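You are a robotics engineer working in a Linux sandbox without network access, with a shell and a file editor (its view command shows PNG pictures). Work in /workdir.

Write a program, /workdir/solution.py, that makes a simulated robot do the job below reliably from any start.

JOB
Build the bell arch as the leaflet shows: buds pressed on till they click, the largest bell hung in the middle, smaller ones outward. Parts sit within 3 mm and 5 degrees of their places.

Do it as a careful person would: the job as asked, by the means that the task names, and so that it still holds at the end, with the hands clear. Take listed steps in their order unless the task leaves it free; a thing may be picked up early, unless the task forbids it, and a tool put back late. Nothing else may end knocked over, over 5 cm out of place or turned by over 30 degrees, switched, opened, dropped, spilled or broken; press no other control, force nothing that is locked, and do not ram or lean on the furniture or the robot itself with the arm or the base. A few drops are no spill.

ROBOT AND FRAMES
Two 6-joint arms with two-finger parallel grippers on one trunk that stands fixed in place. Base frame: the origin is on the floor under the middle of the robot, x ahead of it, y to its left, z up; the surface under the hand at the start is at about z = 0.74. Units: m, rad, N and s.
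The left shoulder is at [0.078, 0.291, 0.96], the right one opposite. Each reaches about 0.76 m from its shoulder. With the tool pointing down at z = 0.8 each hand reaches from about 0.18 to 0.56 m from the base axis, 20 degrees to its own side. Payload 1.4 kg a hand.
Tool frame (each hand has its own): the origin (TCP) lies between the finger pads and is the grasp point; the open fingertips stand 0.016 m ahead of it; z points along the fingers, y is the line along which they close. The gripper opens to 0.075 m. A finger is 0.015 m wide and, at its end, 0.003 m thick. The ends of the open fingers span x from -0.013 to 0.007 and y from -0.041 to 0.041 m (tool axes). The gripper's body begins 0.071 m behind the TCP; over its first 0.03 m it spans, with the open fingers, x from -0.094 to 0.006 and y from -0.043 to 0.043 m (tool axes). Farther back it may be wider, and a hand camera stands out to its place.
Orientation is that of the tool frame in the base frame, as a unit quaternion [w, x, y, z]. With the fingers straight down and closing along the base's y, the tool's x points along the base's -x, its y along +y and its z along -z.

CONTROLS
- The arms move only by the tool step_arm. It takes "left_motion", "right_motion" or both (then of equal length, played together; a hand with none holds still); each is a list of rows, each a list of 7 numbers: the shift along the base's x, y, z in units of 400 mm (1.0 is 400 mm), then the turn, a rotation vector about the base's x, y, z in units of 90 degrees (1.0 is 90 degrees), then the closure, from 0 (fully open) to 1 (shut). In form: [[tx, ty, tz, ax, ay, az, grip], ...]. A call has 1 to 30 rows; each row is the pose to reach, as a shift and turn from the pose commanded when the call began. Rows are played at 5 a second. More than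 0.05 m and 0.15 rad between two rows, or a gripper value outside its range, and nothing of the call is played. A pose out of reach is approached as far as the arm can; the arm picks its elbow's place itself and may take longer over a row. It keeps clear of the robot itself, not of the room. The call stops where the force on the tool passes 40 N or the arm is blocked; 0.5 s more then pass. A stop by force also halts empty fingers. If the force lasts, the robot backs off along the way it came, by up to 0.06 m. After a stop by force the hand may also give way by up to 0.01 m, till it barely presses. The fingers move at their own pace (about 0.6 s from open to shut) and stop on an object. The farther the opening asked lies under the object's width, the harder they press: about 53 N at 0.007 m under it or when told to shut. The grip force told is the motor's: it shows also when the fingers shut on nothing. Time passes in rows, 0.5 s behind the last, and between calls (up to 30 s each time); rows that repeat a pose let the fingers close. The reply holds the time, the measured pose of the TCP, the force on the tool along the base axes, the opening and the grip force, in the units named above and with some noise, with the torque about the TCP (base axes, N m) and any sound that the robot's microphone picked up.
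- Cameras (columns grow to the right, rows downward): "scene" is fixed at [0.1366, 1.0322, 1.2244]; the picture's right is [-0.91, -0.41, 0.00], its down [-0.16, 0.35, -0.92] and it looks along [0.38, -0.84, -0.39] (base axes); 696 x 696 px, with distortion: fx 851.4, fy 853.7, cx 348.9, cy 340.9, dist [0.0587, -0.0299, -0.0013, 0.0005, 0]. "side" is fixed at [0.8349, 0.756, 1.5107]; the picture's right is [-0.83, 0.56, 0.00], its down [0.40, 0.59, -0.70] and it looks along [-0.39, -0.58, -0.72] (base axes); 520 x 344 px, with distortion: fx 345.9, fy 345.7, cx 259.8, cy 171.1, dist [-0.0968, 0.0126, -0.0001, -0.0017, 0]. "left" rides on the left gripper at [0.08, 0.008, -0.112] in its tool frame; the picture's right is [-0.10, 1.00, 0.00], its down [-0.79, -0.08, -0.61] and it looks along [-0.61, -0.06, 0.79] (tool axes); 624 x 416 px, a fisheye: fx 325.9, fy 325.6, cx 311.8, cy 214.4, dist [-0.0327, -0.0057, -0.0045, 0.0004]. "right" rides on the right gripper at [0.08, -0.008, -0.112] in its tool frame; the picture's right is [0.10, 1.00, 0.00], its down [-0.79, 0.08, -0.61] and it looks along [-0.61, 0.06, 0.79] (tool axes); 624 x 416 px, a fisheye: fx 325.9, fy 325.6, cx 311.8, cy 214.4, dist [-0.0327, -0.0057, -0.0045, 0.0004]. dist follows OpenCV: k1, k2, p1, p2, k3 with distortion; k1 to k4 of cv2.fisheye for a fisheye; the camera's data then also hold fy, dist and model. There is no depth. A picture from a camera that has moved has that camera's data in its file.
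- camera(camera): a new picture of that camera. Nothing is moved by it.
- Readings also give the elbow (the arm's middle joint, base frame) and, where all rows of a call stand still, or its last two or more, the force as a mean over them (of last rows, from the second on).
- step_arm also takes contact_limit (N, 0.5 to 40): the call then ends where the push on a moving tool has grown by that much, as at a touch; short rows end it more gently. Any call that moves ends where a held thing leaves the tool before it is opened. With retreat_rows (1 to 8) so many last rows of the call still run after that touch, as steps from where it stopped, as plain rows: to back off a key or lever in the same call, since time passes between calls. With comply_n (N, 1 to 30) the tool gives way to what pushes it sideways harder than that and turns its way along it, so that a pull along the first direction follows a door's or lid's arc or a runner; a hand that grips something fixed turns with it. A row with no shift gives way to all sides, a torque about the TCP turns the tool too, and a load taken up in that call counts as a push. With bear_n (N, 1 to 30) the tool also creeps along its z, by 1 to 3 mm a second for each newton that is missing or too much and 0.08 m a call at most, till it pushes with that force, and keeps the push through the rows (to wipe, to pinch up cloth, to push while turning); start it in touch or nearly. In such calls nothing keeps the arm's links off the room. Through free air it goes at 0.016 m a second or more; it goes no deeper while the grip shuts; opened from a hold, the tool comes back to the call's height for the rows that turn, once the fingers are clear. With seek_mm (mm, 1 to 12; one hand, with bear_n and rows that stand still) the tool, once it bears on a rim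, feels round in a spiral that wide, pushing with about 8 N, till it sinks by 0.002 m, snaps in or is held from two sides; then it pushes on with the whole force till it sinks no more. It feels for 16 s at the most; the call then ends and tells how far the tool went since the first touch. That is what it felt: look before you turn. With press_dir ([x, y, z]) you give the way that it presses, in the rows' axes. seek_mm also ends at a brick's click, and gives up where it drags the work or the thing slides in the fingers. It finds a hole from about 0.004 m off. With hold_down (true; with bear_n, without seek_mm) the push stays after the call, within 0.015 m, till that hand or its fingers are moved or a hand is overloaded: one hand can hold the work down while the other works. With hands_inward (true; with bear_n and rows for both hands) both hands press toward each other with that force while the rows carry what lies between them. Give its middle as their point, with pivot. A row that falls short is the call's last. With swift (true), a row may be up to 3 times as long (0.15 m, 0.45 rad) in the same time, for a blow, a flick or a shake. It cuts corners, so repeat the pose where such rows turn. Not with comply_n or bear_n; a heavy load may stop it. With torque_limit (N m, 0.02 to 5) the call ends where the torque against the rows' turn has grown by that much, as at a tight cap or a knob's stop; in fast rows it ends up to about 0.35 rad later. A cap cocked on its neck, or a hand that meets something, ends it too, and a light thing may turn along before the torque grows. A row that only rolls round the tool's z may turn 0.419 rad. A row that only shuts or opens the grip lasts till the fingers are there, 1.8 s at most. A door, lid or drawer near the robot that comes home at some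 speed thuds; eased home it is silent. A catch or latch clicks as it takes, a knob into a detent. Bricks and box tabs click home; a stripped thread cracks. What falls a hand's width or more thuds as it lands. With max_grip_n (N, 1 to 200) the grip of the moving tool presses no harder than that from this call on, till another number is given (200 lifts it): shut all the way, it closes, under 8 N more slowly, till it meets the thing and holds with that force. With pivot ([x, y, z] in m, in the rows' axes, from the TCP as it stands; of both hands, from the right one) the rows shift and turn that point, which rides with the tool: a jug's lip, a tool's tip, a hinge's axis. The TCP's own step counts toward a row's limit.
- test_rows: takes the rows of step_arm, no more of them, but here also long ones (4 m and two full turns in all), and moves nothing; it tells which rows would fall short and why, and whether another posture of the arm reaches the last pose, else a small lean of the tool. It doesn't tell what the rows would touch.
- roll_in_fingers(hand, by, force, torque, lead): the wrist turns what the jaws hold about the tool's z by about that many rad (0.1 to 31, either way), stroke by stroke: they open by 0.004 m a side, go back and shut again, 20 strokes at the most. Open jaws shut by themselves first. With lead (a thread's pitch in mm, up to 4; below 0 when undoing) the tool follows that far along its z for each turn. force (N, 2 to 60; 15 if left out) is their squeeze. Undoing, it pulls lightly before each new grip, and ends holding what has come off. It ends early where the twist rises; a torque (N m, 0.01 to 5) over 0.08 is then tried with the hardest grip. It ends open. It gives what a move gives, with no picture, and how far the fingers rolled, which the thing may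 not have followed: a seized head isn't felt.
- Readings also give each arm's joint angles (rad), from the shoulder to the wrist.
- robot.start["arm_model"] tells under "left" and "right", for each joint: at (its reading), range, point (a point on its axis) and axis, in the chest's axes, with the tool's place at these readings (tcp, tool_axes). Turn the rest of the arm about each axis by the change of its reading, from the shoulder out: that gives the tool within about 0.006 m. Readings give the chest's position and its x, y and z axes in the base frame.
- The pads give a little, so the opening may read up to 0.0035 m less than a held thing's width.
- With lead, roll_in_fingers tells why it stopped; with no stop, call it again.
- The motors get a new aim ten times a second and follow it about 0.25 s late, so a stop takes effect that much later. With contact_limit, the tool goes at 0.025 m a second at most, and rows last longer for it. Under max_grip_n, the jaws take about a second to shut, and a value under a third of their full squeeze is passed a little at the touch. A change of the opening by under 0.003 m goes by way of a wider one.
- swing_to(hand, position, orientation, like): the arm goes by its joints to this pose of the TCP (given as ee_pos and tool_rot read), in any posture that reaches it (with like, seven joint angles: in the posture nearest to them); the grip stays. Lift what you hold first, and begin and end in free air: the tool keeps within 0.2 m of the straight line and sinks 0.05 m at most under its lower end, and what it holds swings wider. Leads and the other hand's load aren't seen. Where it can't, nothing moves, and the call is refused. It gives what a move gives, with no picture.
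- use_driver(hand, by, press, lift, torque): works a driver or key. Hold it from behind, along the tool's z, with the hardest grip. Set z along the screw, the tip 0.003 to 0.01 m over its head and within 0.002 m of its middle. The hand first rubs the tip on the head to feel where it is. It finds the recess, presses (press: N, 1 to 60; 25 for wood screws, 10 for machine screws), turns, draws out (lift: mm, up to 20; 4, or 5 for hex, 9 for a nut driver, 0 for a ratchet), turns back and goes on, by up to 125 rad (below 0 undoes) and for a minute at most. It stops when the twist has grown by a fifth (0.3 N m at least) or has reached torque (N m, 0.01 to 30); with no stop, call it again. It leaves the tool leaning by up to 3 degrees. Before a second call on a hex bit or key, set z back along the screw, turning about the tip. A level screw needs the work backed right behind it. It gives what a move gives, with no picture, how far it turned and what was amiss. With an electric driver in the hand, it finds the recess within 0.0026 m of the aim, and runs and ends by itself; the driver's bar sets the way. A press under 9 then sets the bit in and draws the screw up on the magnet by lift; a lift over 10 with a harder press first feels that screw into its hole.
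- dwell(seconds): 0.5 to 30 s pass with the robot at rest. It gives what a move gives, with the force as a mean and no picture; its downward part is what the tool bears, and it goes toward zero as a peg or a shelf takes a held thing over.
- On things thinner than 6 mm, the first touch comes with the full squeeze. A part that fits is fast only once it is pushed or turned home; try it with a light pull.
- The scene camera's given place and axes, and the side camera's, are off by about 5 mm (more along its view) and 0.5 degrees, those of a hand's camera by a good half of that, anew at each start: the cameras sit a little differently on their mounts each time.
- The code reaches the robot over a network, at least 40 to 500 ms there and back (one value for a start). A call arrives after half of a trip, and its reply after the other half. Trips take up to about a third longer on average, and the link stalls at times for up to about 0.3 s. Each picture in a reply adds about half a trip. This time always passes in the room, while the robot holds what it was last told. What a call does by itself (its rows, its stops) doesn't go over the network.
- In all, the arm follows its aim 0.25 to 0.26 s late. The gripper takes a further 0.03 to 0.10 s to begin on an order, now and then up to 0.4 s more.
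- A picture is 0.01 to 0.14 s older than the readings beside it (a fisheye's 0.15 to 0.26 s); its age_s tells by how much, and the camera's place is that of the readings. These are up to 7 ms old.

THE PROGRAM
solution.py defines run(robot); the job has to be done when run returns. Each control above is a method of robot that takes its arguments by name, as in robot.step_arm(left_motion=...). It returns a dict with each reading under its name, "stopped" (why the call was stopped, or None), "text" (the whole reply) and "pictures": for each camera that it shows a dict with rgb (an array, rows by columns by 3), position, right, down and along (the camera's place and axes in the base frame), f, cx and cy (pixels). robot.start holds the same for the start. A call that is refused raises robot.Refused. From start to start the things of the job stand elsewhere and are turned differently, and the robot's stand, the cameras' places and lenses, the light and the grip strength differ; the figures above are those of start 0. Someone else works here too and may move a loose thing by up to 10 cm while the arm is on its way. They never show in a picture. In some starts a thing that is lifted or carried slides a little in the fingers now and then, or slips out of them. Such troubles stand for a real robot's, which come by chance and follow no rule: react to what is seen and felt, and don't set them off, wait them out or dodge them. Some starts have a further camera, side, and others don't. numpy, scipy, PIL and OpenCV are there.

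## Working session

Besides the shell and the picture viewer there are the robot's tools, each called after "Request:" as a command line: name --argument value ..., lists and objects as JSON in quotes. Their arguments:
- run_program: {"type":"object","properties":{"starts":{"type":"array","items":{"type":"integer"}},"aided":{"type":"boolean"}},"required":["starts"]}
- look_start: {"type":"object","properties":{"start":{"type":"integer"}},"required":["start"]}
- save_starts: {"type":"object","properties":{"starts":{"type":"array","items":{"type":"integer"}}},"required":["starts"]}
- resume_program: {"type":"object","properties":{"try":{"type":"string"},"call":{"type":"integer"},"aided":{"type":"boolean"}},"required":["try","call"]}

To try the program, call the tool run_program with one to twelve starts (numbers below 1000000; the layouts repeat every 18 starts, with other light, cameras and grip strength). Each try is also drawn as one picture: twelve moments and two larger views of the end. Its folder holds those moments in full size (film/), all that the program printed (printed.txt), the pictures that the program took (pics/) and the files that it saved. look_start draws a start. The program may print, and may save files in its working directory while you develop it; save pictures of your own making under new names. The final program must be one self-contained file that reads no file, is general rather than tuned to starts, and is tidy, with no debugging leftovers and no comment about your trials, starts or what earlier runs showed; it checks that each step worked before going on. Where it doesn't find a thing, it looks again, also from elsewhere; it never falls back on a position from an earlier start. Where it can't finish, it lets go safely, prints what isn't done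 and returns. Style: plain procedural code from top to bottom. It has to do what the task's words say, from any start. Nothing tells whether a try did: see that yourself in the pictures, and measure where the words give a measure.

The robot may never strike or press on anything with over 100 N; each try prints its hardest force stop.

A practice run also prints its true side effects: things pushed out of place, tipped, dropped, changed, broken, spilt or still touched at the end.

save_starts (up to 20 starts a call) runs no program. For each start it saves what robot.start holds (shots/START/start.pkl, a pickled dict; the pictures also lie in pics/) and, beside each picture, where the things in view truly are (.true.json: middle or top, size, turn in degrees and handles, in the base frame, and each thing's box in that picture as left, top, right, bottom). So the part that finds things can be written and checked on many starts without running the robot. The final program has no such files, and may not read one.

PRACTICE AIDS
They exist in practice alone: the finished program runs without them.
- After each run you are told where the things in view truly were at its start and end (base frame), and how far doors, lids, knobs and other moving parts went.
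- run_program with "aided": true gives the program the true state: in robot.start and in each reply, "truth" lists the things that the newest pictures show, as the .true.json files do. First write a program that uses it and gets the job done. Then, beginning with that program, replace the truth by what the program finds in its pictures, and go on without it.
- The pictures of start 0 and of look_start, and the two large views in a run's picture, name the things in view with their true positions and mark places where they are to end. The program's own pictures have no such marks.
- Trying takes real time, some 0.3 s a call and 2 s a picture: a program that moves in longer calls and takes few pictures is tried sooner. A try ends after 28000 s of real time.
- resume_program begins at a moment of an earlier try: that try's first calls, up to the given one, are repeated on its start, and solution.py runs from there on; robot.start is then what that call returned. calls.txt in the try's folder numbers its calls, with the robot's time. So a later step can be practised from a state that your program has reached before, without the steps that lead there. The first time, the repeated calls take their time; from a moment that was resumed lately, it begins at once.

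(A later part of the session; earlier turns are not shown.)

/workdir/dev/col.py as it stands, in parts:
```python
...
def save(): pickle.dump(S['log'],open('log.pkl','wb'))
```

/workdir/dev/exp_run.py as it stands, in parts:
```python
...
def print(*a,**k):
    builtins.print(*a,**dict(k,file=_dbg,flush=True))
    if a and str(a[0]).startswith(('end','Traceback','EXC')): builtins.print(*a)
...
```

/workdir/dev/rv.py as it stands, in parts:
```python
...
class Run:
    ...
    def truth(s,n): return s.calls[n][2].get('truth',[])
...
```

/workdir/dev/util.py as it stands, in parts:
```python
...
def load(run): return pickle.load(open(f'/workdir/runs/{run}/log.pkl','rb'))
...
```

```bash
cd /workdir && cat src/85_plinth.py src/90_main.py; cat dev/exp_run.py dev/cfg.py dev/rv.py; cat build.sh
```

```text
# ---------------------------------------------------------------- bringing the plinth within reach

def can_build(job):
    """Whether the plinth lies flat on the board and the hands can reach all places of the arch."""
    plinth = things_of(job, "plinth")[0]
    bare = SimpleNamespace(**dict(vars(job), things=[plinth] + things_of(job, "leaflet")))
    flat = plinth.T[2, 2] > np.cos(2 * DEG) and all(on_board(job, in_socket(plinth.T, slot)[:3, 3], -0.015) for slot in (-1, 1))
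    return flat and all(choices(future, new_thing(kind, None), spot).risks.min() < 0.8
                        for kind in STEPS for future in [when_due(bare, kind)] for spot in goals_of(future, kind))


def towed(job, T, slot, by):
    """The plinth's pose when a socket is drawn by so much. It trails like a cart, more sharply while it overhangs the board."""
    axle = 0.25 if on_board(job, in_socket(T, -slot)[:3, 3], 0.01) else 0.16
    for _ in range(10):
        T = nudged(T, np.r_[by, 0, 0, -slot * (by @ T[:3, 0]) / axle] / 10, in_socket(frame(), slot)[:3, 3])
    return T


def best_hitch(job, T, slot, by, solids):
    """The mark, arm and tool pose that are best for drawing a socket by so much with shut fingertips in it."""
    R = np.array([tool_axes(yaw * DEG, tilt * DEG) for yaw in range(-90, 91, 15) for tilt in (14, 22, 32)])
    tools = frame(R, apply(in_socket(T, slot), 0.014 * UP) - R @ (0.001, 0, 0.016))
    ways = np.stack([shifted(tools, shift) for shift in (0, by, 0.05 * UP, by + 0.05 * UP)], 1)
    options = [(marks.max(), arm, tools[np.argmax(marks)])
               for arm in job.arms.values() for marks in [rate(job, arm, ways, np.zeros(len(tools)), solids) - np.abs(R[:, 2, 2] + 0.93)]]
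    return max(options, key=lambda option: option[0])


def plan_tow(job):
    """Short strokes (socket, shift, plinth's pose after) that bring the plinth behind the board's ribs, closer if it faces away."""
    T = things_of(job, "plinth")[0].T
    T, strokes = flat_frame(*T[:2, 3], FELT_TOP, yaw_of(T)), []
    goal = job.board @ (flat_frame(0.004, 0, 0, np.pi) if T[:3, 0] @ job.board[:3, 0] < -0.5 else flat_frame(0.022, 0, 0, 0))
    solids = fixed_solids("left") + solids_of(things_of(job, "leaflet")[0])
    for _ in range(20):
        misses = {slot: (in_socket(goal, slot) - in_socket(T, slot))[:3, 3] for slot in (-1, 1)}
        options = [(np.linalg.norm(miss), slot, unit(miss) * min(np.linalg.norm(miss), 0.055)) for slot, miss in misses.items()]
        options = [(far, slot, by) for far, slot, by in options if far > 0.008 and best_hitch(job, T, slot, by, solids)[0] > 0.7]
        if not options:
            break
        _, slot, by = max(options, key=lambda option: option[0])
        T = towed(job, T, slot, by)
        strokes.append((slot, by, T))
    return strokes


def plan_clearing(job, strokes):
    """A move that takes a part out of the plinth's way, or None."""
    swept = [solid(T, (0, 0, 0.03), (0.05, 0.195, 0.05), 0.012) for _, _, T in strokes]
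    done = SimpleNamespace(**dict(vars(job), things=[new_thing("plinth", strokes[-1][2])] + job.things))
    for thing in (thing for thing in job.things if thing.kind in STEPS):
        if gaps(apply(thing.T, job.shapes[thing.kind]["skin"])[None], 0.0, swept)[0] < 0:
            future = when_due(done, thing.kind)
            future.reserved = [(R, centre, half, 0.025) for R, centre, half, _ in swept]
            move = plan_route(future, thing, choices(job, thing, lying_at(thing.T)), [choices(future, thing, spot) for spot in goals_of(future, thing.kind)])
            if move:
                return move
    return None


def refit_plinth(job, view, guesses):
    """Fit the plinth from each of some poses and keep the best. False if the picture shows it at none."""
    plinth = things_of(job, "plinth")[0]
    found = best_match([match_shape(job, plinth, T, [view], [0.005, 0.005, 0.003, 0.02, 0.02, 0.04], (28, 14, 7, 4, 2), 400, 4.0) for T in guesses])
    if found["match"] > 0.4:
        plinth.T = found["T"]
    return found["match"] > 0.4


def tow(job, slot, by):
    """One stroke. False if the plinth is not found where it should be, before or after."""
    plinth = things_of(job, "plinth")[0]
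    mark, arm, tool = best_hitch(job, plinth.T, slot, by, obstacles(job, job.arms["left"], plinth))
    arm.asked, local = 0.0, inverse(plinth.T) @ tool
    if np.isinf(mark) or not (park(job, other_arm(job, arm)) and travel(job, arm, shifted(tool, 0.05 * UP))):
        job.refused.append((arm.hand, tool))
        return True
    if not refit_plinth(job, take_view(job, arm), [plinth.T]):
        return False
    tool, flat = plinth.T @ local, flat_frame(*plinth.T[:2, 3], FELT_TOP, yaw_of(plinth.T))
    glide(job, arm, shifted(tool, 0.012 * UP))
    settle(job, arm, shifted(tool, 0.012 * UP), 0.001)
    tool = shifted(tool, ((in_socket(flat, slot) - in_socket(plinth.T, slot))[2, 3] - 0.004) * UP)
    glide(job, arm, tool, 0.004)
    print("  hitch", misfit(pose(arm), tool)[:3] * 1000, arm.force)
    glide(job, arm, shifted(tool, by), 0.005, touching=True)
    drawn = (pose(arm) - tool)[:3, 3] * [1, 1, 0]
    print("  drawn", drawn * 1000, misfit(pose(arm), tool)[2] * 1000, arm.force)
    glide(job, arm, shifted(pose(arm), 0.05 * UP))
    guesses = [plinth.T] + [towed(job, flat, slot, share * drawn) for share in (0.5, 0.8, 1.0)]
    plinth.T = guesses[-1]
    view = look_at(job, apply(plinth.T, 0.035 * UP), [], 0.32)
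    return view is not None and refit_plinth(job, view, guesses)


def bring_plinth(job):
    """The first step of the leaflet. A plinth that lies too far out is drawn in by its sockets. False if that fails."""
    for _ in range(30):
        if can_build(job):
            return True
        strokes = plan_tow(job)
        if not strokes:
            return True
        move = plan_clearing(job, strokes)
        if move:
            do_move(job, move)
        elif not (tow(job, *strokes[0][:2]) or lose(job, things_of(job, "plinth")[0])):
            return False
    return False


# ---------------------------------------------------------------- the job

STEPS = ("post", "lintel", "bud", "large", "medium", "small", "tiny")


def prepare(robot):
    """Look the table over, find the arms' errors and find the things."""
    shapes = make_shapes()
    job = SimpleNamespace(robot=robot, shapes=shapes, grips=usable_grips(shapes), things=[], refused=[], reserved=[],
                          early=False, arms={hand: new_arm(robot.start, hand) for hand in HANDS}, safe_height=0.86)
    views = survey(job)
    for hand in HANDS:
        calibrate_mount(job, job.arms[hand], [view for view in views if view["hand"] == hand])
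    calibrate_arms(job, views)
    find_leaflet(job, views)
    find_things(job, views)
    return job


def left_to_do(job):
    return [kind for kind in STEPS if len(arch_parts(job, kind)) < KIT[kind]]


def next_move(job, kind):
    for thing in job.things:
        if thing.kind in BELLS and not thing.placed and thing.T[2, 2] < 0.9:
            add_rim_grips(job, thing)
    return (kind in STEPS[:2] and plan_fetch(job)) or plan_move(job, kind)


def put_all_in(job, kind):
    """One step of the leaflet. False if it cannot be finished."""
    doubts = 0
    for _ in range(30):
        loose = [thing for thing in things_of(job, kind) if not thing.placed]
        if kind not in left_to_do(job) or doubts > 1 or not (loose or search(job, kind)):
            break
        move = next_move(job, kind)
        if move:
            do_move(job, move)
        elif loose:
            print("no move", kind)
            doubts += 1
            lose(job, loose[0])
    return kind not in left_to_do(job)


def build_arch(job):
    """Take the steps in their order, and hang anew any bell that the last look does not find at its place."""
    if not all(search(job, kind) for kind in ("plinth", "post") if kind in missing(job)) or not bring_plinth(job):
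        return
    for _ in range(3):
        if not all(put_all_in(job, kind) for kind in STEPS):
            return
        job.upright, views = set_upright(job), []
        for thing in arch_parts(job, *BELLS):
            if not confirm(job, thing, views):
                lose(job, thing)
        if not left_to_do(job):
            return


def run(robot):
    job = prepare(robot)
    build_arch(job)
    for arm in job.arms.values():
        park(job, arm)
    for kind in left_to_do(job):
        print("Not done:", KIT[kind] - len(arch_parts(job, kind)), "of", KIT[kind], kind)


# dev harness: logs, state dumps, resume
import sys,copy,pickle,os,time,traceback; sys.path.insert(0,'/workdir/dev')
from proxy import Proxy
import builtins; _dbg=open('dbg.txt','w')
def print(*a,**k):
    builtins.print(*a,**dict(k,file=_dbg,flush=True))
    if a and str(a[0]).startswith(('end','Traceback','EXC')): builtins.print(*a)
np.set_printoptions(precision=1,suppress=True,linewidth=200)
CFG=dict(resume=None,stop=None); exec(open('/workdir/dev/cfg.py').read(),CFG)
_do_move,_prepare,_take_view,_run=do_move,prepare,take_view,run
def _state(job): return copy.deepcopy({k:v for k,v in vars(job).items() if k not in('robot','shapes','grips')})
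def do_move(job,move):
    pickle.dump(_state(job),open(f'state{job.robot.n}.pkl','wb')); g=move.grip
    print(f"#{job.robot.n} t{job.robot.clock:.0f} r{time.time()-job.robot.t0:.0f} {move.thing.kind} {'goal %d'%move.spot.slot if move.spot.goal else 'rest'} {move.hand} {g.name} {g.tilt} p{move.pitch} m{move.risk:.1f} from",(middle_of(move.thing)*1000).round(),flush=True)
    if CFG['stop']==move.thing.kind or job.robot.n>1150: raise RuntimeError('stop')
    return _do_move(job,move)
_tow,_lose,_set_upright=tow,lose,set_upright
def tow(job,slot,by):
    pickle.dump(_state(job),open(f'state{job.robot.n}.pkl','wb')); P=things_of(job,'plinth')[0].T
    print(f"#{job.robot.n} t{job.robot.clock:.0f} tow",slot,by*1000,'from',(P[:3,3]*1000).round(),round(yaw_of(P)/DEG),round(np.arccos(P[2,2])/DEG,1)); return _tow(job,slot,by)
def lose(job,thing):
    n=job.robot.n; r=_lose(job,thing); print(f'  LOSE #{n}-{job.robot.n}',thing.kind,(middle_of(thing)*1000).round(),r and (middle_of(things_of(job,thing.kind)[-1])*1000).round()); return r
def set_upright(job):
    pickle.dump(_state(job),open(f'state{job.robot.n}.pkl','wb')); print(f'#{job.robot.n} upright'); return _set_upright(job)
def take_view(job,arm):
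    job.robot.note('view',{'hand':arm.hand,'by':[f.name for f in traceback.extract_stack()[-4:-1]],'n':job.robot.n+1},_state(job))
    return _take_view(job,arm)
def prepare(robot):
    if not CFG['resume']:
        job=_prepare(robot); print('found',[(t.kind[:3],round(t.match*100)) for t in job.things],'missing',missing(job)); return job
    run_,n=CFG['resume']; robot.n=n
    return SimpleNamespace(robot=robot,shapes=make_shapes(),grips=usable_grips(make_shapes()),**pickle.load(open(f'/workdir/runs/{run_}/state{n}.pkl','rb')))
_left_to_do=left_to_do; _LEFT=[None]
def left_to_do(job):
    _LEFT[0]=_left_to_do(job); return _LEFT[0]
def run(robot):
    robot=Proxy(robot)
    try: _run(robot)
    except Exception: print('EXC',traceback.format_exc()[-600:])
    print('end',robot.n,robot.clock,round(time.time()-robot.t0),'left',_LEFT[0])
resume=None
from lib import *
import copy
_f='/workdir/tmp/shapes.pkl'
if not os.path.exists(_f) or os.path.getmtime(_f)<max(os.path.getmtime(f'/workdir/src/{k}.py') for k in('15_sizes','20_shapes')): pickle.dump(make_shapes(),open(_f,'wb'))
SH=pickle.load(open(_f,'rb'))
class Run:
    def __init__(s,name):
        s.L=read(name); s.calls={}; s.views={}; n=0; last=None
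        for e in s.L[1:]:
            if e[0]=='view':
                n=e[1]['n']-1; s.views[n+1]=dict(e[1],state=e[2])
                if last: s.views[last]['after']=e[2]
                last=n+1
            else: n+=1; s.calls[n]=e
    def job(s,n,after=False):
        v=s.views[n]; job=SimpleNamespace(shapes=SH,**copy.deepcopy(v['state'])); arm=job.arms[v['hand']]
        view=hand_view(job,arm,s.calls[n][2]['pictures'][v['hand']])
        if after and 'after' in v:
            job=SimpleNamespace(shapes=SH,**copy.deepcopy(v['after'])); a=job.arms[v['hand']]; a.read,a.side=arm.read,arm.side; arm=a
        if arm.held is not None: arm.held.T=pose(arm)@arm.grasp
        return job,arm,view
    def truth(s,n): return s.calls[n][2].get('truth',[])
    def ls(s,a=0,b=9999): print(*[f"{n}:{v['hand'][0]}:{v['by'][-1]}" for n,v in s.views.items() if a<=n<=b])
    def pic(s,n,K=1,centre=None,size=None,after=True,plain=False):
        job,arm,view=s.job(n,after)
        im=draw(view,[] if plain else [(SH[t.kind],inverse(view['T'])@t.T,screens(job,view,t)) for t in job.things]+[(sh,T,[]) for sh,T in view['fingers']],K,flip=False)
        if size:
            c=np.array(centre if centre is not None else (312,250),float)
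            if len(c)==3: c=pixels_of(view,c)
            c=(c*K).astype(int); im=np.pad(im,((size,size),(size,size),(0,0)))[c[1]+size//2:c[1]+size//2+size,c[0]+size//2:c[0]+size//2+size]
        im=np.ascontiguousarray(im[::-1,::-1]); cv2.putText(im,str(n),(3,14),0,.5,(255,255,255),1); return im
    def moves(s,a,b):
        for n in range(a,b+1):
            name,kw,r=s.calls[n]
            if name!='step_arm': print(n,name); continue
            h='left' if 'left_motion' in kw else 'right'; m=np.array(kw[h+'_motion'])
            print(n,h[0],len(m),(m[-1,:3]*400).round(1),(m[-1,3:6]*90).round(1),'->',(np.array(r[h+'_ee_pos'])*1000).round(1),'F',r[h+'_ft_force'],'w',round(r[h+'_gripper_width']*1000,1),r['stopped'] or '',{k:v for k,v in r.items() if not k.startswith(('left','right','chest')) and k not in('stopped','clock','truth','pictures','taken') or ' hand ' in k} or '',{k:v for k,v in kw.items() if 'motion' not in k} or '')
def history(R,names,a=0,b=9999):
    seen={}
    for n in sorted(R.views):
        for t in R.truth(n):
            if any(k in t['name'] for k in names) and a<=n<=b:
                key=(t['name'],tuple(t['centre']),t.get('tilt'))
                if key not in seen: seen[key]=n; print(n,t['name'][-8:],[round(v*1000) for v in t['centre']],t['yaw'],t.get('tilt'),end=' | ')
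    print()
#!/bin/bash
cd /workdir; cat src/*.py $@ > solution.py; python -c "import ast;ast.parse(open('solution.py').read())" && wc -l solution.py
```

```bash
cd /workdir && for s in 13 0 2; do echo == $s; cat runs/010_start$s/dbg.txt | cut -c1-170; done | head -330
```

```text
== 13
found [('lea', 0), ('pli', 65), ('lin', 72), ('pos', 59), ('med', 50), ('bud', 63), ('tin', 60), ('tin', 58), ('sma', 56), ('med', 61), ('lar', 57), ('bud', 61), ('sma', 
#28 t52 r122 post goal -1 right belly 58 p0.0 m0.5 from [620. -55. 821.]
  take [-0.1  0.8 -1. ] 25.4 0.67
  lower 0 0 True [1.  0.1 5.5] [-0.1 -0.6  2.9] []
  home 0.3 [-0.8  0.4 -0.3] [-0.2  0.4  3.9]
  home -0.8 [-0.6  0.4  0.8] [-4.3 -1.9  7.9]
  down 0.2
  check post 0.74 215 [-1.9 -0.4  0.6] [-0.   0.3  0. ]
#60 t126 r202 post goal 1 left belly 72 p0.0 m0.4 from [658. 218. 803.]
  take [0.6 0.4 0.6] 25.2 0.52
  lower 0 0 True [ 0.9 -0.8  4.8] [-0.8  1.9  1.6] []
  home -1.4 [0.2 0.  1.4] [1.2 0.6 2.5]
  home -1.4 [-0.5  0.6  1.4] [-0.7  0.4  4.7]
  down -1.0
  check post 0.79 191 [-1.4  1.1 -0.3] [-0.1  0.  -0. ]
#94 t182 r269 lintel rest left crest 15 p0.0 m0.4 from [359.  48. 784.]
  take [-0.6  0.7 -1.4] 7.7 0.64
#114 t215 r307 lintel goal 0 left hooks 35 p0.0 m0.2 from [474.  49. 812.]
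  take [-1.2  0.6 -1.7] 46.6 0.48
  failed 0.0466 []
#142 t269 r374 lintel goal 0 right hooks 35 p0.0 m0.2 from [471.  47. 812.]
  take [ 1.4 -0.3  0.1] 46.6 0.51
  lower 0 0 True [ 1.4  1.4 12.5] [-4.5 -4.3 -3.5] []
  home 2.8 [-0.5 -1.1 -1.5] [ 6.5  6.2 -0.1]
  home 1.1 [-0.4  0.6 -0.6] [7.4 7.6 2. ]
  down 0.3
  check lintel 0.54 672 [ 0.6  0.1 -1. ] [ 0.1 -0.7  0.1]
#178 t331 r455 bud goal -1 right base 30 p0.0 m0.2 from [ 570. -373.  772.]
  take [0.1 0.1 1.6] 20.6 0.64
  lower 0 0 True [ 0.2 -0.6 10.2] [-8.1 -2.3 -2.3] []
  check bud 0.55 95 [ 0.2 -1.2  1.3] [0.1 0.1 0. ]
#212 t387 r531 bud goal 1 left base 30 p0.0 m0.2 from [439. 268. 773.]
  take [ 1.3  0.2 -1.5] 20.4 0.71
  lower 0 0 True [-1.6 -0.8 11.6] [-9.4  2.1 -2.2] []
  check bud 0.55 64 [ 0.2 -0.1 -0.5] [-0.1  0.3 -0. ]
#245 t442 r632 large rest left skirt 114 p0.0 m1.8 from [629. 314. 757.]
#247 t466 r673 large rest left skirt 114 p0.0 m1.7 from [624. 314. 764.]
  take [0.1 1.4 1.2] 33.6 0.56
#274 t532 r748 large rest left skirt 79 p22.5 m1.1 from [346. 196. 777.]
  take [-1.5  2.1  1.6] 31.4 0.61
#294 t576 r798 large goal 0 right ring 30 p0.0 m0.2 from [380.  80. 784.]
  LOSE #298-303 large [380.  80. 784.] [352. 107. 777.]
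#303 t600 r824 large goal 0 left ring 30 p-24.0 m0.3 from [352. 107. 777.]
  take [-0.8 -0.2  0.6] 21.6 0.72
  hang [ 1.  -1.3  1.5]
  check large 0.04 189 [-6.6  5.2 -0.8] [ -7.  -13.9  -3.3]
  check large 0.06 131 [-1.3  3.6 -0.4] [ -2.   -6.1 -14.7]
  check large 0.05 137 [-0.9 -1.4 -1.5] [2.3 4.7 7.1]
  check large 0.09 137 [10.6  0.5  1.6] [ 4.9 16.5  7.1]
  LOSE #344-349 large [473.  47. 891.] [653.  62. 757.]
#349 t684 r969 large rest left rim 0 p0.0 m2.3 from [653.  62. 757.]
#349 t684 r998 large rest left rim 0 p0.0 m2.2 from [653.  62. 757.]
#349 t684 r1040 large rest left rim 0 p0.0 m4.1 from [653.  62. 757.]
#349 t684 r1088 large rest left rim 0 p0.0 m4.1 from [653.  62. 757.]
#349 t684 r1128 large rest left rim 0 p0.0 m10.4 from [653.  62. 757.]
#349 t684 r1167 large rest left rim 0 p0.0 m10.6 from [653.  62. 757.]
#349 t684 r1205 large rest left rim 0 p0.0 m31.3 from [653.  62. 757.]
#349 t684 r1246 large rest left rim 0 p0.0 m31.9 from [653.  62. 757.]
no move large
  LOSE #349-353 large [653.  62. 757.] [607.  55. 764.]
no move large
  LOSE #353-358 large [607.  55. 764.] [626.  57. 757.]
Not done: 1 of 1 large
Not done: 2 of 2 medium
Not done: 2 of 2 small
Not done: 2 of 2 tiny
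end 359 747.0 1343 left ['large', 'medium', 'small', 'tiny']
== 0
found [('lea', 0), ('pli', 64), ('lin', 67), ('pos', 57), ('pos', 57), ('med', 53), ('sma', 53), ('tin', 52), ('bud', 51), ('lar', 56), ('tin', 53), ('med', 52), ('bud', 
#28 t45 r129 post goal 1 left belly 58 p0.0 m0.5 from [561. 589. 839.]
  take [ 0.6  0.4 -1.8] 25.4 0.72
  lower 0 0 True [0.8 0.1 4.1] [-1.1  1.   1.4] []
  home 1.1 [ 0.5 -0.2 -1.1] [0.2 2.2 2.7]
  home -0.0 [-0.8 -0.1  0. ] [-6.5 -0.6  4.8]
  down -0.3
  check post 0.72 189 [-1.6  0.4  0.5] [-0.3 -0.3 -0. ]
#60 t116 r206 post goal -1 right pin -43 p0.0 m0.5 from [ 398. -205.  839.]
  take [-0.3 -0.1  0.4] 8.7 0.42
  lower 0 0 False [-0.4 -4.3 -6.1] [-7.7 -4.7  8.5] []
  lower -1 0 False [ -0.1 -17.2  -6.4] [-6.9 -3.4 10.6] []
  lower 1 0 True [-4.8  0.1  9. ] [-1.6  0.   1.7] []
  home 8.1 [-4.4 -0.8 -8.1] [7.9 1.1 4.3]
  lower 0 0 True [-0.9  0.1  8.2] [-3.1 -0.8  0.3] []
  home 8.0 [-1.3 -1.5 -8. ] [8.9 0.4 4.4]
  home 6.7 [-1.6 -1.7 -6.7] [-1.6 -3.   4.6]
  down 7.5
  lower 0 1 True [-0.4 -0.   7.4] [-0.9  0.1  1.9] []
  home 7.3 [-0.  -1.1 -7.3] [9.  0.1 3.6]
  home 5.8 [-0.7 -1.8 -5.8] [ 2.5 -0.3  5.5]
  down 6.7
  check post 0.36 138 [0.  0.1 0.7] [0.1 0.5 0. ]
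#169 t271 r455 lintel rest left crest 0 p0.0 m0.3 from [344. 198. 784.]
  take [ 0.1 -0.9 -0.7] 7.7 0.6
#189 t303 r498 lintel goal 0 left hooks 35 p0.0 m0.2 from [459. 203. 812.]
  take [-0.6 -0.1 -1.2] 46.7 0.48
  lower 0 0 True [ 1.3 -0.  16.4] [-1.2 -0.3 -1.5] []
  home 4.3 [ 0.9 -0.7 -2.2] [ 6.  -1.  -0.8]
  home 0.3 [-1.2  0.  -0. ] [ 4.9 -2.   0.8]
  down 0.6
  check lintel 0.56 658 [ 0.6 -0.1 -0.8] [-0.1 -0.1  0. ]
#220 t348 r566 bud goal -1 left base 30 p0.0 m0.2 from [ 280. -160.  774.]
  take [0.  0.4 0.1] 20.5 0.72
  lower 0 0 True [-1.7  0.7 11.3] [-7.1  3.7 -2.3] []
  check bud 0.53 89 [0.4 0.5 0.7] [ 0.   0.2 -0. ]
#251 t393 r639 bud goal 1 left base 30 p0.0 m0.2 from [554. 437. 773.]
  take [-0.8  0.7  0. ] 20.9 0.58
  lower 0 0 True [-0.3  0.2  6.7] [-1.2  0.9 -0.1] []
  check bud 0.6 83 [ 0.5 -0.5  0.5] [ 0.1 -0.3 -0. ]
#288 t447 r718 large goal 0 left ring 30 p0.0 m0.2 from [445. 567. 774.]
  take [-0.4 -0.8 -1.4] 21.5 0.71
  hang [ 0.9 -1.7  0.6]
  check large 0.5 160 [ 2.1  0.1 -1.2] [1.  0.9 0.5]
#313 t489 r771 medium goal 1 left ring 30 p0.0 m0.3 from [418. 447. 772.]
  take [-1.1 -0.5 -0.3] 21.5 0.72
  hang [0.1 0.  1. ]
  check medium 0.55 138 [ 4.3 -0.1 -2.2] [-0.  4. -4.]
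#340 t530 r837 medium rest right skirt 135 p0.0 m1.5 from [ 617. -153.  750.]
  take [-1.6 -0.2 -0.6] 25.9 0.63
#364 t583 r904 medium rest right skirt 72 p21.0 m1.0 from [ 450. -131.  776.]
  take [-0.3 -0.4 -0.1] 27.2 0.71
#384 t626 r959 medium goal -1 left ring 30 p0.0 m0.4 from [452. -69. 778.]
  take [-2.9  3.2 -6.4] 21.2 0.59
  hang [ 0.6 -0.4  0.4]
  check medium 0.58 149 [ 2.4 -0.1 -1.4] [0.5 1.7 3.6]
#415 t677 r1022 small goal -2 right ring 40 p0.0 m0.4 from [363. -57. 769.]
  take [-1.3 -1.2 -0.9] 21.5 0.78
  hang [-0.5  0.3  0.2]
  check small 0.69 140 [ 1.  -0.1 -0. ] [ 0.2 -0.8 -2.9]
#442 t721 r1094 small rest left rim 0 p0.0 m1.5 from [624. 505. 747.]
  take [-7.9 -2.6 -4.8] 28.9 0.37
#468 t779 r1166 small rest left skirt 79 p26.0 m1.1 from [333. 409. 770.]
  take [-1.6  0.4 -0.1] 22.9 0.7
#490 t822 r1217 small goal 2 left ring 30 p0.0 m0.3 from [370. 470. 777.]
#492 t826 r1221 small goal 2 left ring 30 p0.0 m0.3 from [368. 468. 770.]
  take [-3.  -0.2 -1.5] 21.5 0.74
  hang [-0.7 -0.3  1.4]
  check small 0.62 140 [ 3.4  0.2 -1.7] [ 1.7  4.1 -0.4]
#521 t865 r1271 tiny goal 3 left ring 40 p0.0 m0.4 from [ 342. -231.  769.]
  take [ 0.6  1.2 -1.1] 21.5 0.63
  hang [-1.5 -0.3 -1.9]
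  check tiny 0.7 132 [ 0.5  0.3 -0. ] [-0.9 -2.3  0.9]
#551 t913 r1331 tiny rest right ring 10 p0.0 m0.6 from [309. -51. 769.]
  take [-1.4  0.8  0.3] 21.5 0.7
#574 t952 r1379 tiny goal -3 left ring 40 p0.0 m0.4 from [337.  -7. 769.]
  take [-1.7  2.1 -0.8] 21.3 0.79
  hang [-0.5  0.6 -1.2]
  check tiny 0.55 134 [ 0.7 -0.5  0.1] [1.8 0.1 3.6]
#596 upright
  lean 0.59 [-2.4 -0.1 -0.7] 0.1592290884133685
  lean 0.52 [-2.5 -0.   0.3] 0.2352432171369313
  lean 0.54 [-1.6 -0.1 -0.1] 0.2517840240957041
  lean 0.54 [-3.2  1.2  1.4] 0.2605376917569704
  lean 0.57 [-0.1 -0.1 -0.7] 0.16021490434928537
  check medium 0.61 130 [ 2.3 -0.6 -1.6] [-0.6  0.2 -0.3]
  check small 0.58 92 [-0.8  0.6  1.3] [-2.3 -2.  -2.2]
  check tiny 0.58 81 [-0.2 -0.3  0.7] [-1.  -2.5 -3. ]
  check large 0.52 131 [ 2.9 -1.5 -2.4] [-0.6  1.1  1.9]
  check tiny 0.5 116 [ 1.1  0.8 -0.2] [0.7 0.6 1.4]
  check medium 0.54 110 [ 3.  -3.2 -2.3] [ 1.7  0.5 -3. ]
  check small 0.55 132 [ 2.9  0.6 -2.1] [0.3 1.5 2.7]
end 618 1029.8 1486 left []
== 2
found [('lea', 0), ('pli', 65), ('lin', 72), ('pos', 62), ('pos', 58), ('med', 60), ('sma', 51), ('tin', 56), ('med', 59), ('sma', 58), ('bud', 58), ('bud', 52), ('tin', 
#28 t46 r111 post goal -1 left pin 27 p0.0 m0.2 from [527. 560. 838.]
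  take [0.1 0.4 0.3] 8.7 0.48
  lower 0 0 True [1.9 0.3 7.9] [-1.2  0.2  0.9] []
  home 0.5 [ 0.8  0.5 -0.5] [ 4.4 -1.1  2.3]
  home -1.2 [ 0.7 -1.4  1.2] [ 0.2 -0.2  9. ]
  down 0.9
  check post 0.63 203 [-0.  -0.9  1.1] [ 0.2  0.  -0. ]
#55 t99 r177 post goal 1 right belly 58 p0.0 m0.4 from [ 433. -178.  838.]
  take [-0.2  0.5  0.9] 25.2 0.72
  lower 0 0 False [-2.3 -3.2 -0. ] [-3.1 -3.3  6.7] []
  lower -1 0 True [1.1 0.3 4.1] [ 1.2 -0.2  1.9] []
  home 1.1 [-0.1  1.  -1.1] [0.5 0.3 2.6]
  home 0.3 [-0.5 -0.8 -0.3] [-2.  -1.9  5.9]
  down 0.3
  check post 0.72 174 [-1.8 -1.3  0.4] [ 0.3 -0.4 -0. ]
#102 t161 r265 lintel rest left crest 0 p0.0 m0.4 from [308. 209. 784.]
  take [-1.7 -0.4 -1.8] 7.8 0.69
#126 t207 r320 lintel goal 0 left hooks 16 p0.0 m0.2 from [292. 238. 776.]
  take [ 0.2 -0.2  0.1] 46.7 0.67
  lower 0 0 True [-0.5 -0.2 16.2] [-1.7  0.1 -1. ] []
  home -0.6 [-0.5  1.4  0.8] [ 7.2 -1.9 -0.8]
  home -0.3 [ 0.7 -1.1  0.3] [ 5.2 -2.3 -0.2]
  down 0.8
  check lintel 0.54 755 [ 0.6 -0.  -0.8] [0.1 0.3 0.2]
#154 t247 r385 bud goal 1 left base 30 p0.0 m0.2 from [426. 548. 771.]
  take [-0.3 -0.3 -1.7] 20.6 0.81
  lower 0 0 True [-0.8  0.4  6.4] [-5.5  1.6 -1.5] []
  check bud 0.56 72 [ 0.1 -0.1 -0.1] [-0. -0.  0.]
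#186 t295 r470 bud rest left side 135 p0.0 m1.3 from [564. -91. 749.]
#188 t314 r501 bud rest left side 135 p0.0 m1.3 from [576. -92. 751.]
#190 t330 r525 bud rest right side 142 p0.0 m1.2 from [566. -89. 751.]
  take [ 0.4 -1.2 -2.2] 20.3 0.3
#215 t390 r601 bud rest left side 58 p7.2 m0.7 from [295. 363. 773.]
  take [ 0.5  0.4 -3.5] 20.9 0.8
#240 t435 r675 bud goal -1 left base 30 p0.0 m0.2 from [419. 484. 779.]
  take [-0.5 -0.3 -0.6] 20.3 0.76
  lower 0 0 True [-0.2 -0.8  6. ] [-4.4 -0.4 -0.5] []
  check bud 0.58 85 [0.2 1.  1.1] [-0.2  0.  -0. ]
#264 t470 r741 large rest left skirt 121 p0.0 m1.3 from [454. 689. 754.]
  take [-1.2 -1.9  0. ] 33.1 0.5
#286 t519 r803 large rest left skirt 86 p30.0 m1.0 from [335. 416. 775.]
  take [ 0.2 -0.1 -0.2] 32.2 0.65
#306 t558 r853 large goal 0 left ring 20 p0.0 m0.2 from [418. 483. 782.]
  take [ 1.3 -2.2  0.9] 21.5 0.66
  failed 0.0 ['snap']
  LOSE #321-325 large [521. 540. 980.] [443. 521. 778.]
#327 t596 r903 large goal 0 left ring 20 p0.0 m0.2 from [443. 521. 778.]
  take [ 1.5 -0.3  0.9] 21.5 0.7
  hang [-1.5  0.8 -1.7]
  check large 0.0 0 [0. 0. 0.] [0. 0. 0.]
  check large 0.81 53 [ 2.2 -1.  -0.3] [ 0.1 -0.2  0. ]
#362 t653 r986 medium goal -1 left ring 20 p0.0 m0.4 from [347. 562. 771.]
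  take [-2.3 -0.5  0.6] 21.5 0.72
  hang [-0.9  0.4 -0.5]
  check medium 0.48 31 [-0.2  0.5  0.2] [-1.4 -1.4  8.2]
#394 t703 r1064 medium rest right ring 30 p0.0 m0.6 from [ 493. -193.  772.]
  take [ 0.4 -0.9  0.3] 21.5 0.73
#417 t746 r1117 medium goal 1 left ring 20 p0.0 m0.4 from [415. -60. 774.]
  take [ 1.2 -0.5  1.1] 21.2 0.63
  hang [-0.5 -0.3  0.7]
  check medium 0.62 18 [ 0.  -0.2  0.1] [-0.5 -0.4  1. ]
  check medium 0.85 45 [3.6 0.8 1.6] [ 1.  -0.7  0. ]
#448 t807 r1201 small goal -2 left ring 30 p0.0 m0.3 from [285. 511. 771.]
  take [-0.9 -1.  -0.7] 21.5 0.8
  hang [-0.2  1.2 -0.1]
  check small 0.59 9 [-0.1 -0.3  0. ] [ 0.2 -0.2  2.4]
  check small 0.4 66 [ 1.2 -6.   0.3] [ 10.8   2.9 -10. ]
#479 t858 r1262 small goal 2 left ring 20 p0.0 m0.4 from [273. -11. 772.]
  take [-0.3  0.7  2.2] 21.2 0.65
  hang [-0.6 -0.1 -0.7]
  check small 0.69 37 [-1.3 -0.5  1.4] [ 0.2 -4.1 -2.4]
#510 t913 r1336 tiny goal -3 left ring 10 p0.0 m0.4 from [288. -65. 770.]
  take [0.7 0.7 0.8] 21.2 0.68
  hang [-0.9 -0.5 -0.8]
  check tiny 0.67 64 [ 0.5  0.2 -1.2] [-3.6  1.1 -2.2]
#542 t963 r1421 tiny rest right ring 30 p0.0 m1.0 from [ 355. -211.  769.]
  take [-2.7  0.4 -1.5] 21.5 0.72
#562 t1003 r1481 tiny goal 3 left ring 30 p12.0 m0.8 from [ 416. -119.  770.]
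  take [-1.1  1.1  1.8] 21.2 0.77
  failed 0.0212 ['snap']
  LOSE #589-594 tiny [317.  16. 936.] [365.   6. 766.]
#596 t1086 r1627 tiny rest left skirt -107 p0.0 m2.6 from [365.   6. 766.]
  take [-0.3  1.9 -3.5] 23.2 0.58
#622 t1162 r1743 tiny rest right skirt 72 p24.0 m2.2 from [299. -61. 768.]
  take [-0.7  0.5 -0.9] 19.4 0.61
#645 t1234 r1843 tiny goal 3 left ring 20 p0.0 m1.5 from [418. -58. 773.]
  take [0.4 0.6 0.2] 21.5 0.67
  hang [-0.4 -0.8  1.8]
  check tiny 0.66 36 [-1.1  0.3  1. ] [-1.8 -0.7  5. ]
#692 upright
  lean 0.58 [-4.  -0.1 -0.1] 0.23560163263747283
  lean 0.26 [-1.9  1.3 -1.2] 0.2586943870543185
  lean 0.57 [-3.6 -0.1  0.3] 0.22940054228346937
  lean 0.49 [-3.6 -0.1  0.3] 0.22111824383097778
  lean 0.57 [-2.6 -0.   0.2] 0.2222868165248001
  lean 0.44 [-3.8 -1.5 -0. ] 0.2607012358877704
  lean 0.57 [-3.4 -0.   0.5] 0.2213833162380746
  check medium 0.78 44 [ 1.  -0.3 -0.1] [-1.1 -0.3  0. ]
  check small 0.89 39 [ 2.9 -0.1 -0.7] [ 0.4 -0.8  0. ]
  check tiny 0.93 32 [ 2.6  0.5 -0.6] [-0.6  1.3  0. ]
  check medium 0.74 33 [ 3.5 -2.2 -1.2] [0.7 2.3 0. ]
  check small 0.72 30 [ 2.7 -2.  -0.6] [2.5 4.6 0. ]
  check small 0.7 26 [0.  0.3 0. ] [-0.9 -0.1  6.1]
  check small 0.0 0 [0. 0. 0.] [0. 0. 0.]
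  check small 0.87 51 [4.2 0.4 1.4] [-0.7 -1.5  0. ]
  check large 0.87 57 [2.5 0.5 2.3] [ 1.  -1.8  0. ]
  check tiny 0.74 36 [ 6.8 -0.9  1.7] [1.1 4.7 0. ]
end 731 1417.2 2084 left []
```

```bash
cd /workdir && ls start0/pics shots/7/pics shots/14/pics; python - <<'E'
from PIL import Image
ims=[Image.open(p).convert('RGB') for p in ['start0/pics/000_scene.png','shots/7/pics/000_scene.png','shots/14/pics/000_scene.png']]
W=sum(i.width for i in ims); o=Image.new('RGB',(W,max(i.height for i in ims)))
x=0
for i in ims: o.paste(i,(x,0)); x+=i.width
o.save('tmp/a.png')
E
python - <<'E'
import json
for s in (7,14):
    d=json.load(open(f'/workdir/shots/{s}/pics/000_scene.true.json'))
    print(s)
    for t in (d if isinstance(d,list) else d.get('things',d)): print({k:v for k,v in t.items() if k!='box'})
E
```

```text
shots/14/pics:
000_left.json
000_left.png
000_left.true.json
000_right.json
000_right.png
000_right.true.json
000_scene.json
000_scene.png
000_scene.true.json
000_side.json
000_side.png
000_side.true.json

shots/7/pics:
000_left.json
000_left.png
000_left.true.json
000_right.json
000_right.png
000_right.true.json
000_scene.json
000_scene.png
000_scene.true.json
000_side.json
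000_side.png
000_side.true.json

start0/pics:
000_left.json
000_left.png
000_right.json
000_right.png
000_scene.json
000_scene.png
000_side.json
000_side.png
7
{'name': 'rosewood plinth', 'centre': [0.614, 0.083, 0.772], 'size': [0.39, 0.1, 0.035], 'yaw': 8.0, 'tilt': 4, 'foot_top_z': [0.74, 0.805]}
{'name': 'turned post', 'centre': [0.475, 0.512, 0.847], 'size': [0.03, 0.029, 0.179], 'yaw': 15.0, 'tilt': 0, 'foot_top_z': [0.758, 0.937]}
{'name': 'turned post', 'centre': [0.587, -0.062, 0.83], 'size': [0.03, 0.029, 0.179], 'yaw': -52.0, 'tilt': 0, 'foot_top_z': [0.74, 0.919]}
{'name': 'lintel', 'centre': [0.328, 0.206, 0.799], 'size': [0.37, 0.061, 0.064], 'yaw': -90.0, 'tilt': 0, 'foot_top_z': [0.767, 0.831]}
{'name': 'tiny brass bell', 'centre': [0.314, -0.044, 0.78], 'size': [0.024, 0.024, 0.045], 'yaw': -90.0, 'tilt': 0, 'foot_top_z': [0.758, 0.803]}
{'name': 'small brass bell', 'centre': [0.529, 0.546, 0.783], 'size': [0.03, 0.03, 0.05], 'yaw': -1.0, 'tilt': 0, 'foot_top_z': [0.758, 0.808]}
{'name': 'medium brass bell', 'centre': [0.512, -0.277, 0.75], 'size': [0.036, 0.036, 0.055], 'yaw': 176.0, 'tilt': 106, 'foot_top_z': [0.721, 0.779]}
{'name': 'large brass bell', 'centre': [0.48, 0.383, 0.789], 'size': [0.043, 0.043, 0.061], 'yaw': 30.0, 'tilt': 0, 'foot_top_z': [0.758, 0.819]}
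{'name': 'medium brass bell', 'centre': [0.392, 0.474, 0.786], 'size': [0.036, 0.036, 0.055], 'yaw': 38.0, 'tilt': 0, 'foot_top_z': [0.758, 0.813]}
{'name': 'small brass bell', 'centre': [0.367, -0.074, 0.783], 'size': [0.03, 0.03, 0.05], 'yaw': -4.0, 'tilt': 0, 'foot_top_z': [0.758, 0.808]}
{'name': 'tiny brass bell', 'centre': [0.406, -0.154, 0.78], 'size': [0.024, 0.024, 0.045], 'yaw': -134.0, 'tilt': 0, 'foot_top_z': [0.758, 0.803]}
{'name': 'brass bud', 'centre': [0.49, 0.296, 0.778], 'size': [0.022, 0.022, 0.041], 'yaw': 128.0, 'tilt': 0, 'foot_top_z': [0.758, 0.799]}
{'name': 'brass bud', 'centre': [0.445, -0.069, 0.778], 'size': [0.022, 0.022, 0.041], 'yaw': 55.0, 'tilt': 0, 'foot_top_z': [0.758, 0.799]}
{'name': 'blue felt board', 'centre': [0.412, 0.207, 0.755], 'size': [0.86, 0.32, 0.031], 'yaw': -90.0, 'tilt': 0, 'foot_top_z': [0.74, 0.771]}
14
{'name': 'rosewood plinth', 'centre': [0.589, 0.158, 0.775], 'size': [0.39, 0.1, 0.035], 'yaw': 88.0, 'tilt': 0, 'foot_top_z': [0.758, 0.793]}
{'name': 'turned post', 'centre': [0.443, 0.311, 0.847], 'size': [0.03, 0.029, 0.179], 'yaw': 93.0, 'tilt': 0, 'foot_top_z': [0.758, 0.937]}
{'name': 'turned post', 'centre': [0.472, -0.059, 0.847], 'size': [0.03, 0.029, 0.179], 'yaw': 109.0, 'tilt': 0, 'foot_top_z': [0.758, 0.937]}
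{'name': 'lintel', 'centre': [0.344, 0.145, 0.79], 'size': [0.37, 0.061, 0.064], 'yaw': 91.0, 'tilt': 0, 'foot_top_z': [0.758, 0.822]}
{'name': 'tiny brass bell', 'centre': [0.366, -0.075, 0.78], 'size': [0.024, 0.024, 0.045], 'yaw': -91.0, 'tilt': 0, 'foot_top_z': [0.758, 0.803]}
{'name': 'small brass bell', 'centre': [0.387, 0.511, 0.783], 'size': [0.03, 0.03, 0.05], 'yaw': 26.0, 'tilt': 0, 'foot_top_z': [0.758, 0.808]}
{'name': 'medium brass bell', 'centre': [0.619, -0.232, 0.786], 'size': [0.036, 0.036, 0.055], 'yaw': -42.0, 'tilt': 0, 'foot_top_z': [0.758, 0.813]}
{'name': 'large brass bell', 'centre': [0.461, 0.587, 0.789], 'size': [0.043, 0.043, 0.061], 'yaw': -38.0, 'tilt': 0, 'foot_top_z': [0.758, 0.819]}
{'name': 'medium brass bell', 'centre': [0.384, 0.39, 0.786], 'size': [0.036, 0.036, 0.055], 'yaw': -91.0, 'tilt': 0, 'foot_top_z': [0.758, 0.813]}
{'name': 'small brass bell', 'centre': [0.481, 0.046, 0.783], 'size': [0.03, 0.03, 0.05], 'yaw': -94.0, 'tilt': 0, 'foot_top_z': [0.758, 0.808]}
{'name': 'tiny brass bell', 'centre': [0.522, -0.21, 0.78], 'size': [0.024, 0.024, 0.045], 'yaw': -179.0, 'tilt': 0, 'foot_top_z': [0.758, 0.803]}
{'name': 'brass bud', 'centre': [0.607, 0.501, 0.778], 'size': [0.022, 0.022, 0.041], 'yaw': -46.0, 'tilt': 0, 'foot_top_z': [0.758, 0.799]}
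{'name': 'brass bud', 'centre': [0.466, -0.25, 0.778], 'size': [0.022, 0.022, 0.041], 'yaw': 83.0, 'tilt': 0, 'foot_top_z': [0.758, 0.799]}
{'name': 'blue felt board', 'centre': [0.468, 0.174, 0.755], 'size': [0.86, 0.32, 0.031], 'yaw': -91.0, 'tilt': 0, 'foot_top_z': [0.74, 0.771]}
```

View /workdir/tmp/a.png

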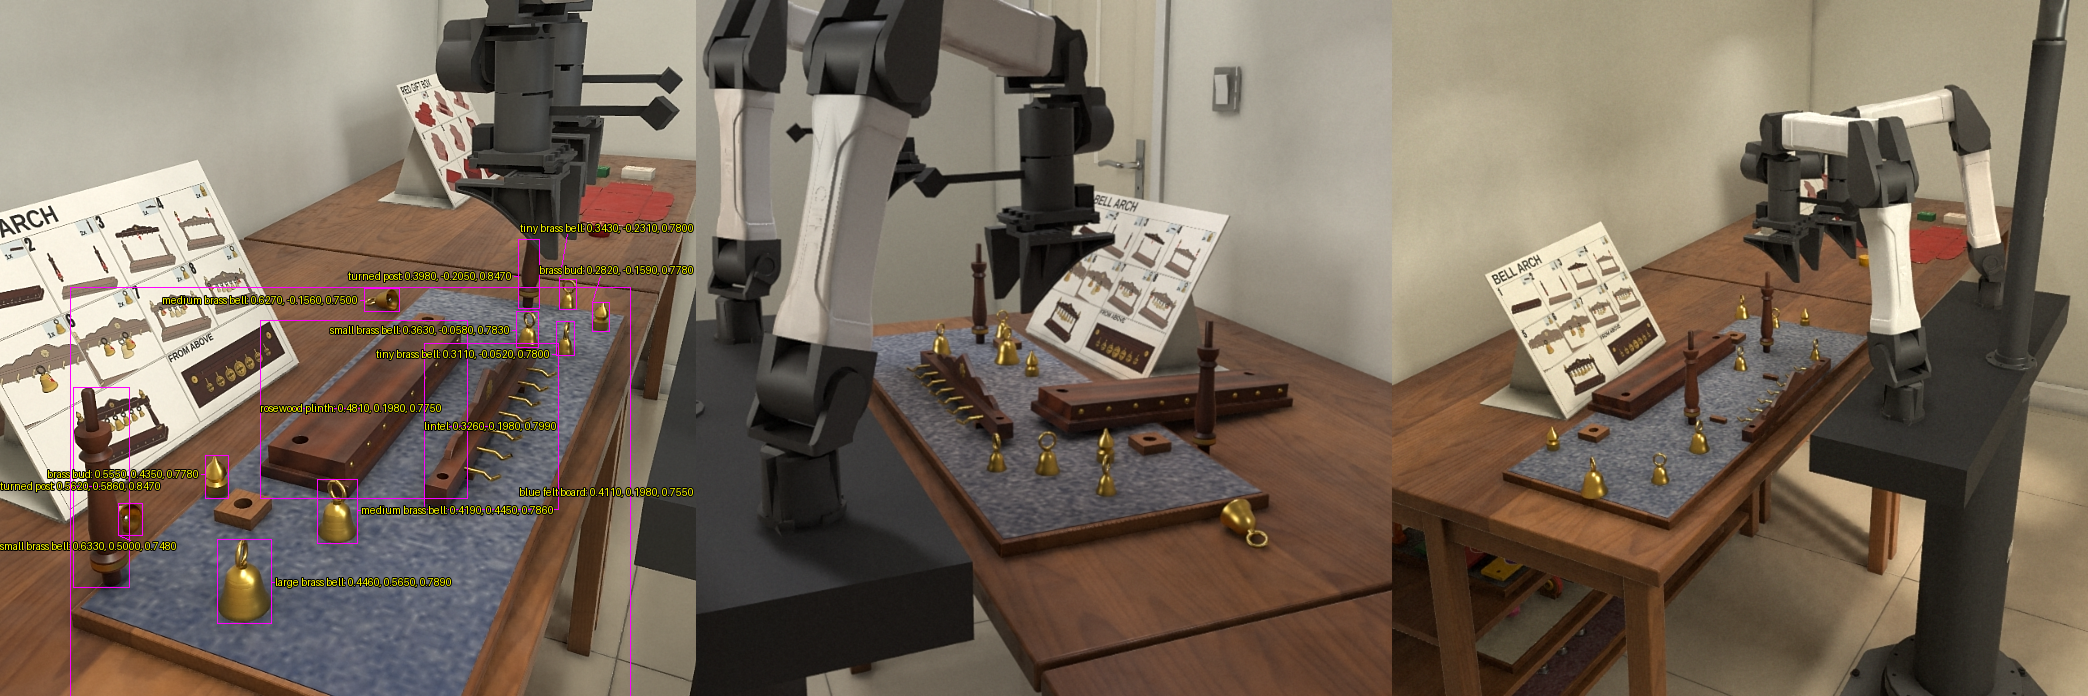

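```bash
cd /workdir/dev && cat > t61.py <<'E'
from rv import *
import sys
def rel(name,a=0,b=9999):
    R=Run(name); last=None; known={}
    for n in sorted(R.views):
        tr=R.truth(n)
        for t in tr:
            if 'plinth' in t['name']: known['p']=t
        if 'p' not in known or not a<=n<=b: continue
        P=known['p']; yaw=np.radians(P['yaw']+90); ax=np.array([np.cos(yaw),np.sin(yaw),0]); row=[]
        for key in('post','bud','lintel'):
            for t in tr:
                if key in t['name'] and t['centre'][2]>0.85: row.append((key[0],int(round((np.array(t['centre'])-P['centre'])@ax*1000)),t.get('tilt')))
        s=' '.join(f'{k}{x}/{t}' for k,x,t in row)
        if s!=last and len(row)>=3: print(n,R.views[n]['by'][-1][:7],s,end=' | '); last=s
    print()
for s in sys.argv[1:]:
    print('==',s); rel('010_start'+s,280)
E
python t61.py 0 2 3
```

```text
== 0
288 put_in p17/0 p17/0 b17/0 b17/0 l-2/0 | 300 do_move p17/0 p17/0 b18/0 b17/0 l-2/0 | 313 put_in p17/0 p17/0 b17/0 b17/0 l-3/0 | 442 put_in p17/0 p17/0 b17/0 b16/0 l-4/1 | 468 set_dow p17/0 p17/0 b17/0 b16/0 l-3/1 | 482 do_move p17/0 p17/0 b17/0 b17/0 l-3/1 | 521 put_in p17/0 p17/0 b16/0 b16/0 l-4/1 | 536 do_move p17/0 p17/0 b17/0 b16/0 l-4/1 | 551 put_in p14/3 p14/3 b9/3 b9/3 l-11/4 | 566 do_move p14/3 p14/3 b9/3 b8/3 l-11/4 | 596 put_in p14/3 p13/3 b8/3 b8/3 l-11/4 | 607 look_at p15/2 p15/2 b11/2 b11/2 l-9/3 | 615 look_at p17/1 p17/1 b15/1 b15/1 l-5/2 | 
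== 2
281 set_dow p18/0 p17/0 b17/0 b18/0 l-2/0 | 394 put_in p18/0 p17/0 b17/0 b18/0 l-2/1 | 542 put_in p16/2 p15/2 b12/2 b14/2 l-6/3 | 554 do_move p16/2 p15/2 b12/2 b13/2 l-6/3 | 562 set_dow p16/2 p15/2 b12/2 b13/2 l-7/3 | 577 do_move p16/2 p15/2 b10/2 b12/2 l-8/3 | 584 line_up p17/1 p16/1 b15/1 b17/1 l-4/1 | 591 look_at p18/0 p17/0 b16/0 b17/0 l-3/1 | 614 do_move p18/0 p17/0 b16/0 b18/0 l-3/1 | 645 set_dow p18/0 p16/0 b16/0 b17/0 l-3/1 | 692 put_in p14/3 p13/3 b9/3 b10/3 l-10/4 | 703 look_at p14/3 p13/3 b8/3 b9/3 l-10/4 | 712 look_at p15/2 p14/2 b10/2 b11/2 l-8/3 | 721 look_at p14/3 p13/3 b8/3 b9/3 l-10/4 | 
== 3
280 set_dow p19/0 p18/0 b19/0 b18/0 l-1/0 | 330 put_in p19/0 p18/0 b19/0 b18/0 l-2/1 | 434 put_in p18/0 p18/0 b18/0 b17/0 l-2/1 | 453 set_dow p18/0 p18/0 b18/0 b18/0 l-2/1 | 456 take p19/0 p18/0 b18/0 b18/0 l-2/1 | 470 do_move p18/0 p18/0 b18/0 b18/0 l-2/1 | 492 put_in p15/2 p15/2 b12/2 b12/2 l-7/3 | 508 do_move p15/3 p15/3 b10/3 b10/3 l-10/4 | 515 set_dow p15/3 p14/3 b10/3 b9/3 l-10/4 | 527 do_move p15/3 p14/3 b9/3 b9/3 l-10/4 | 543 put_in p14/3 p14/3 b9/3 b9/3 l-10/4 | 553 look_at p17/0 p17/0 b17/0 b17/0 l-3/1 | 
```

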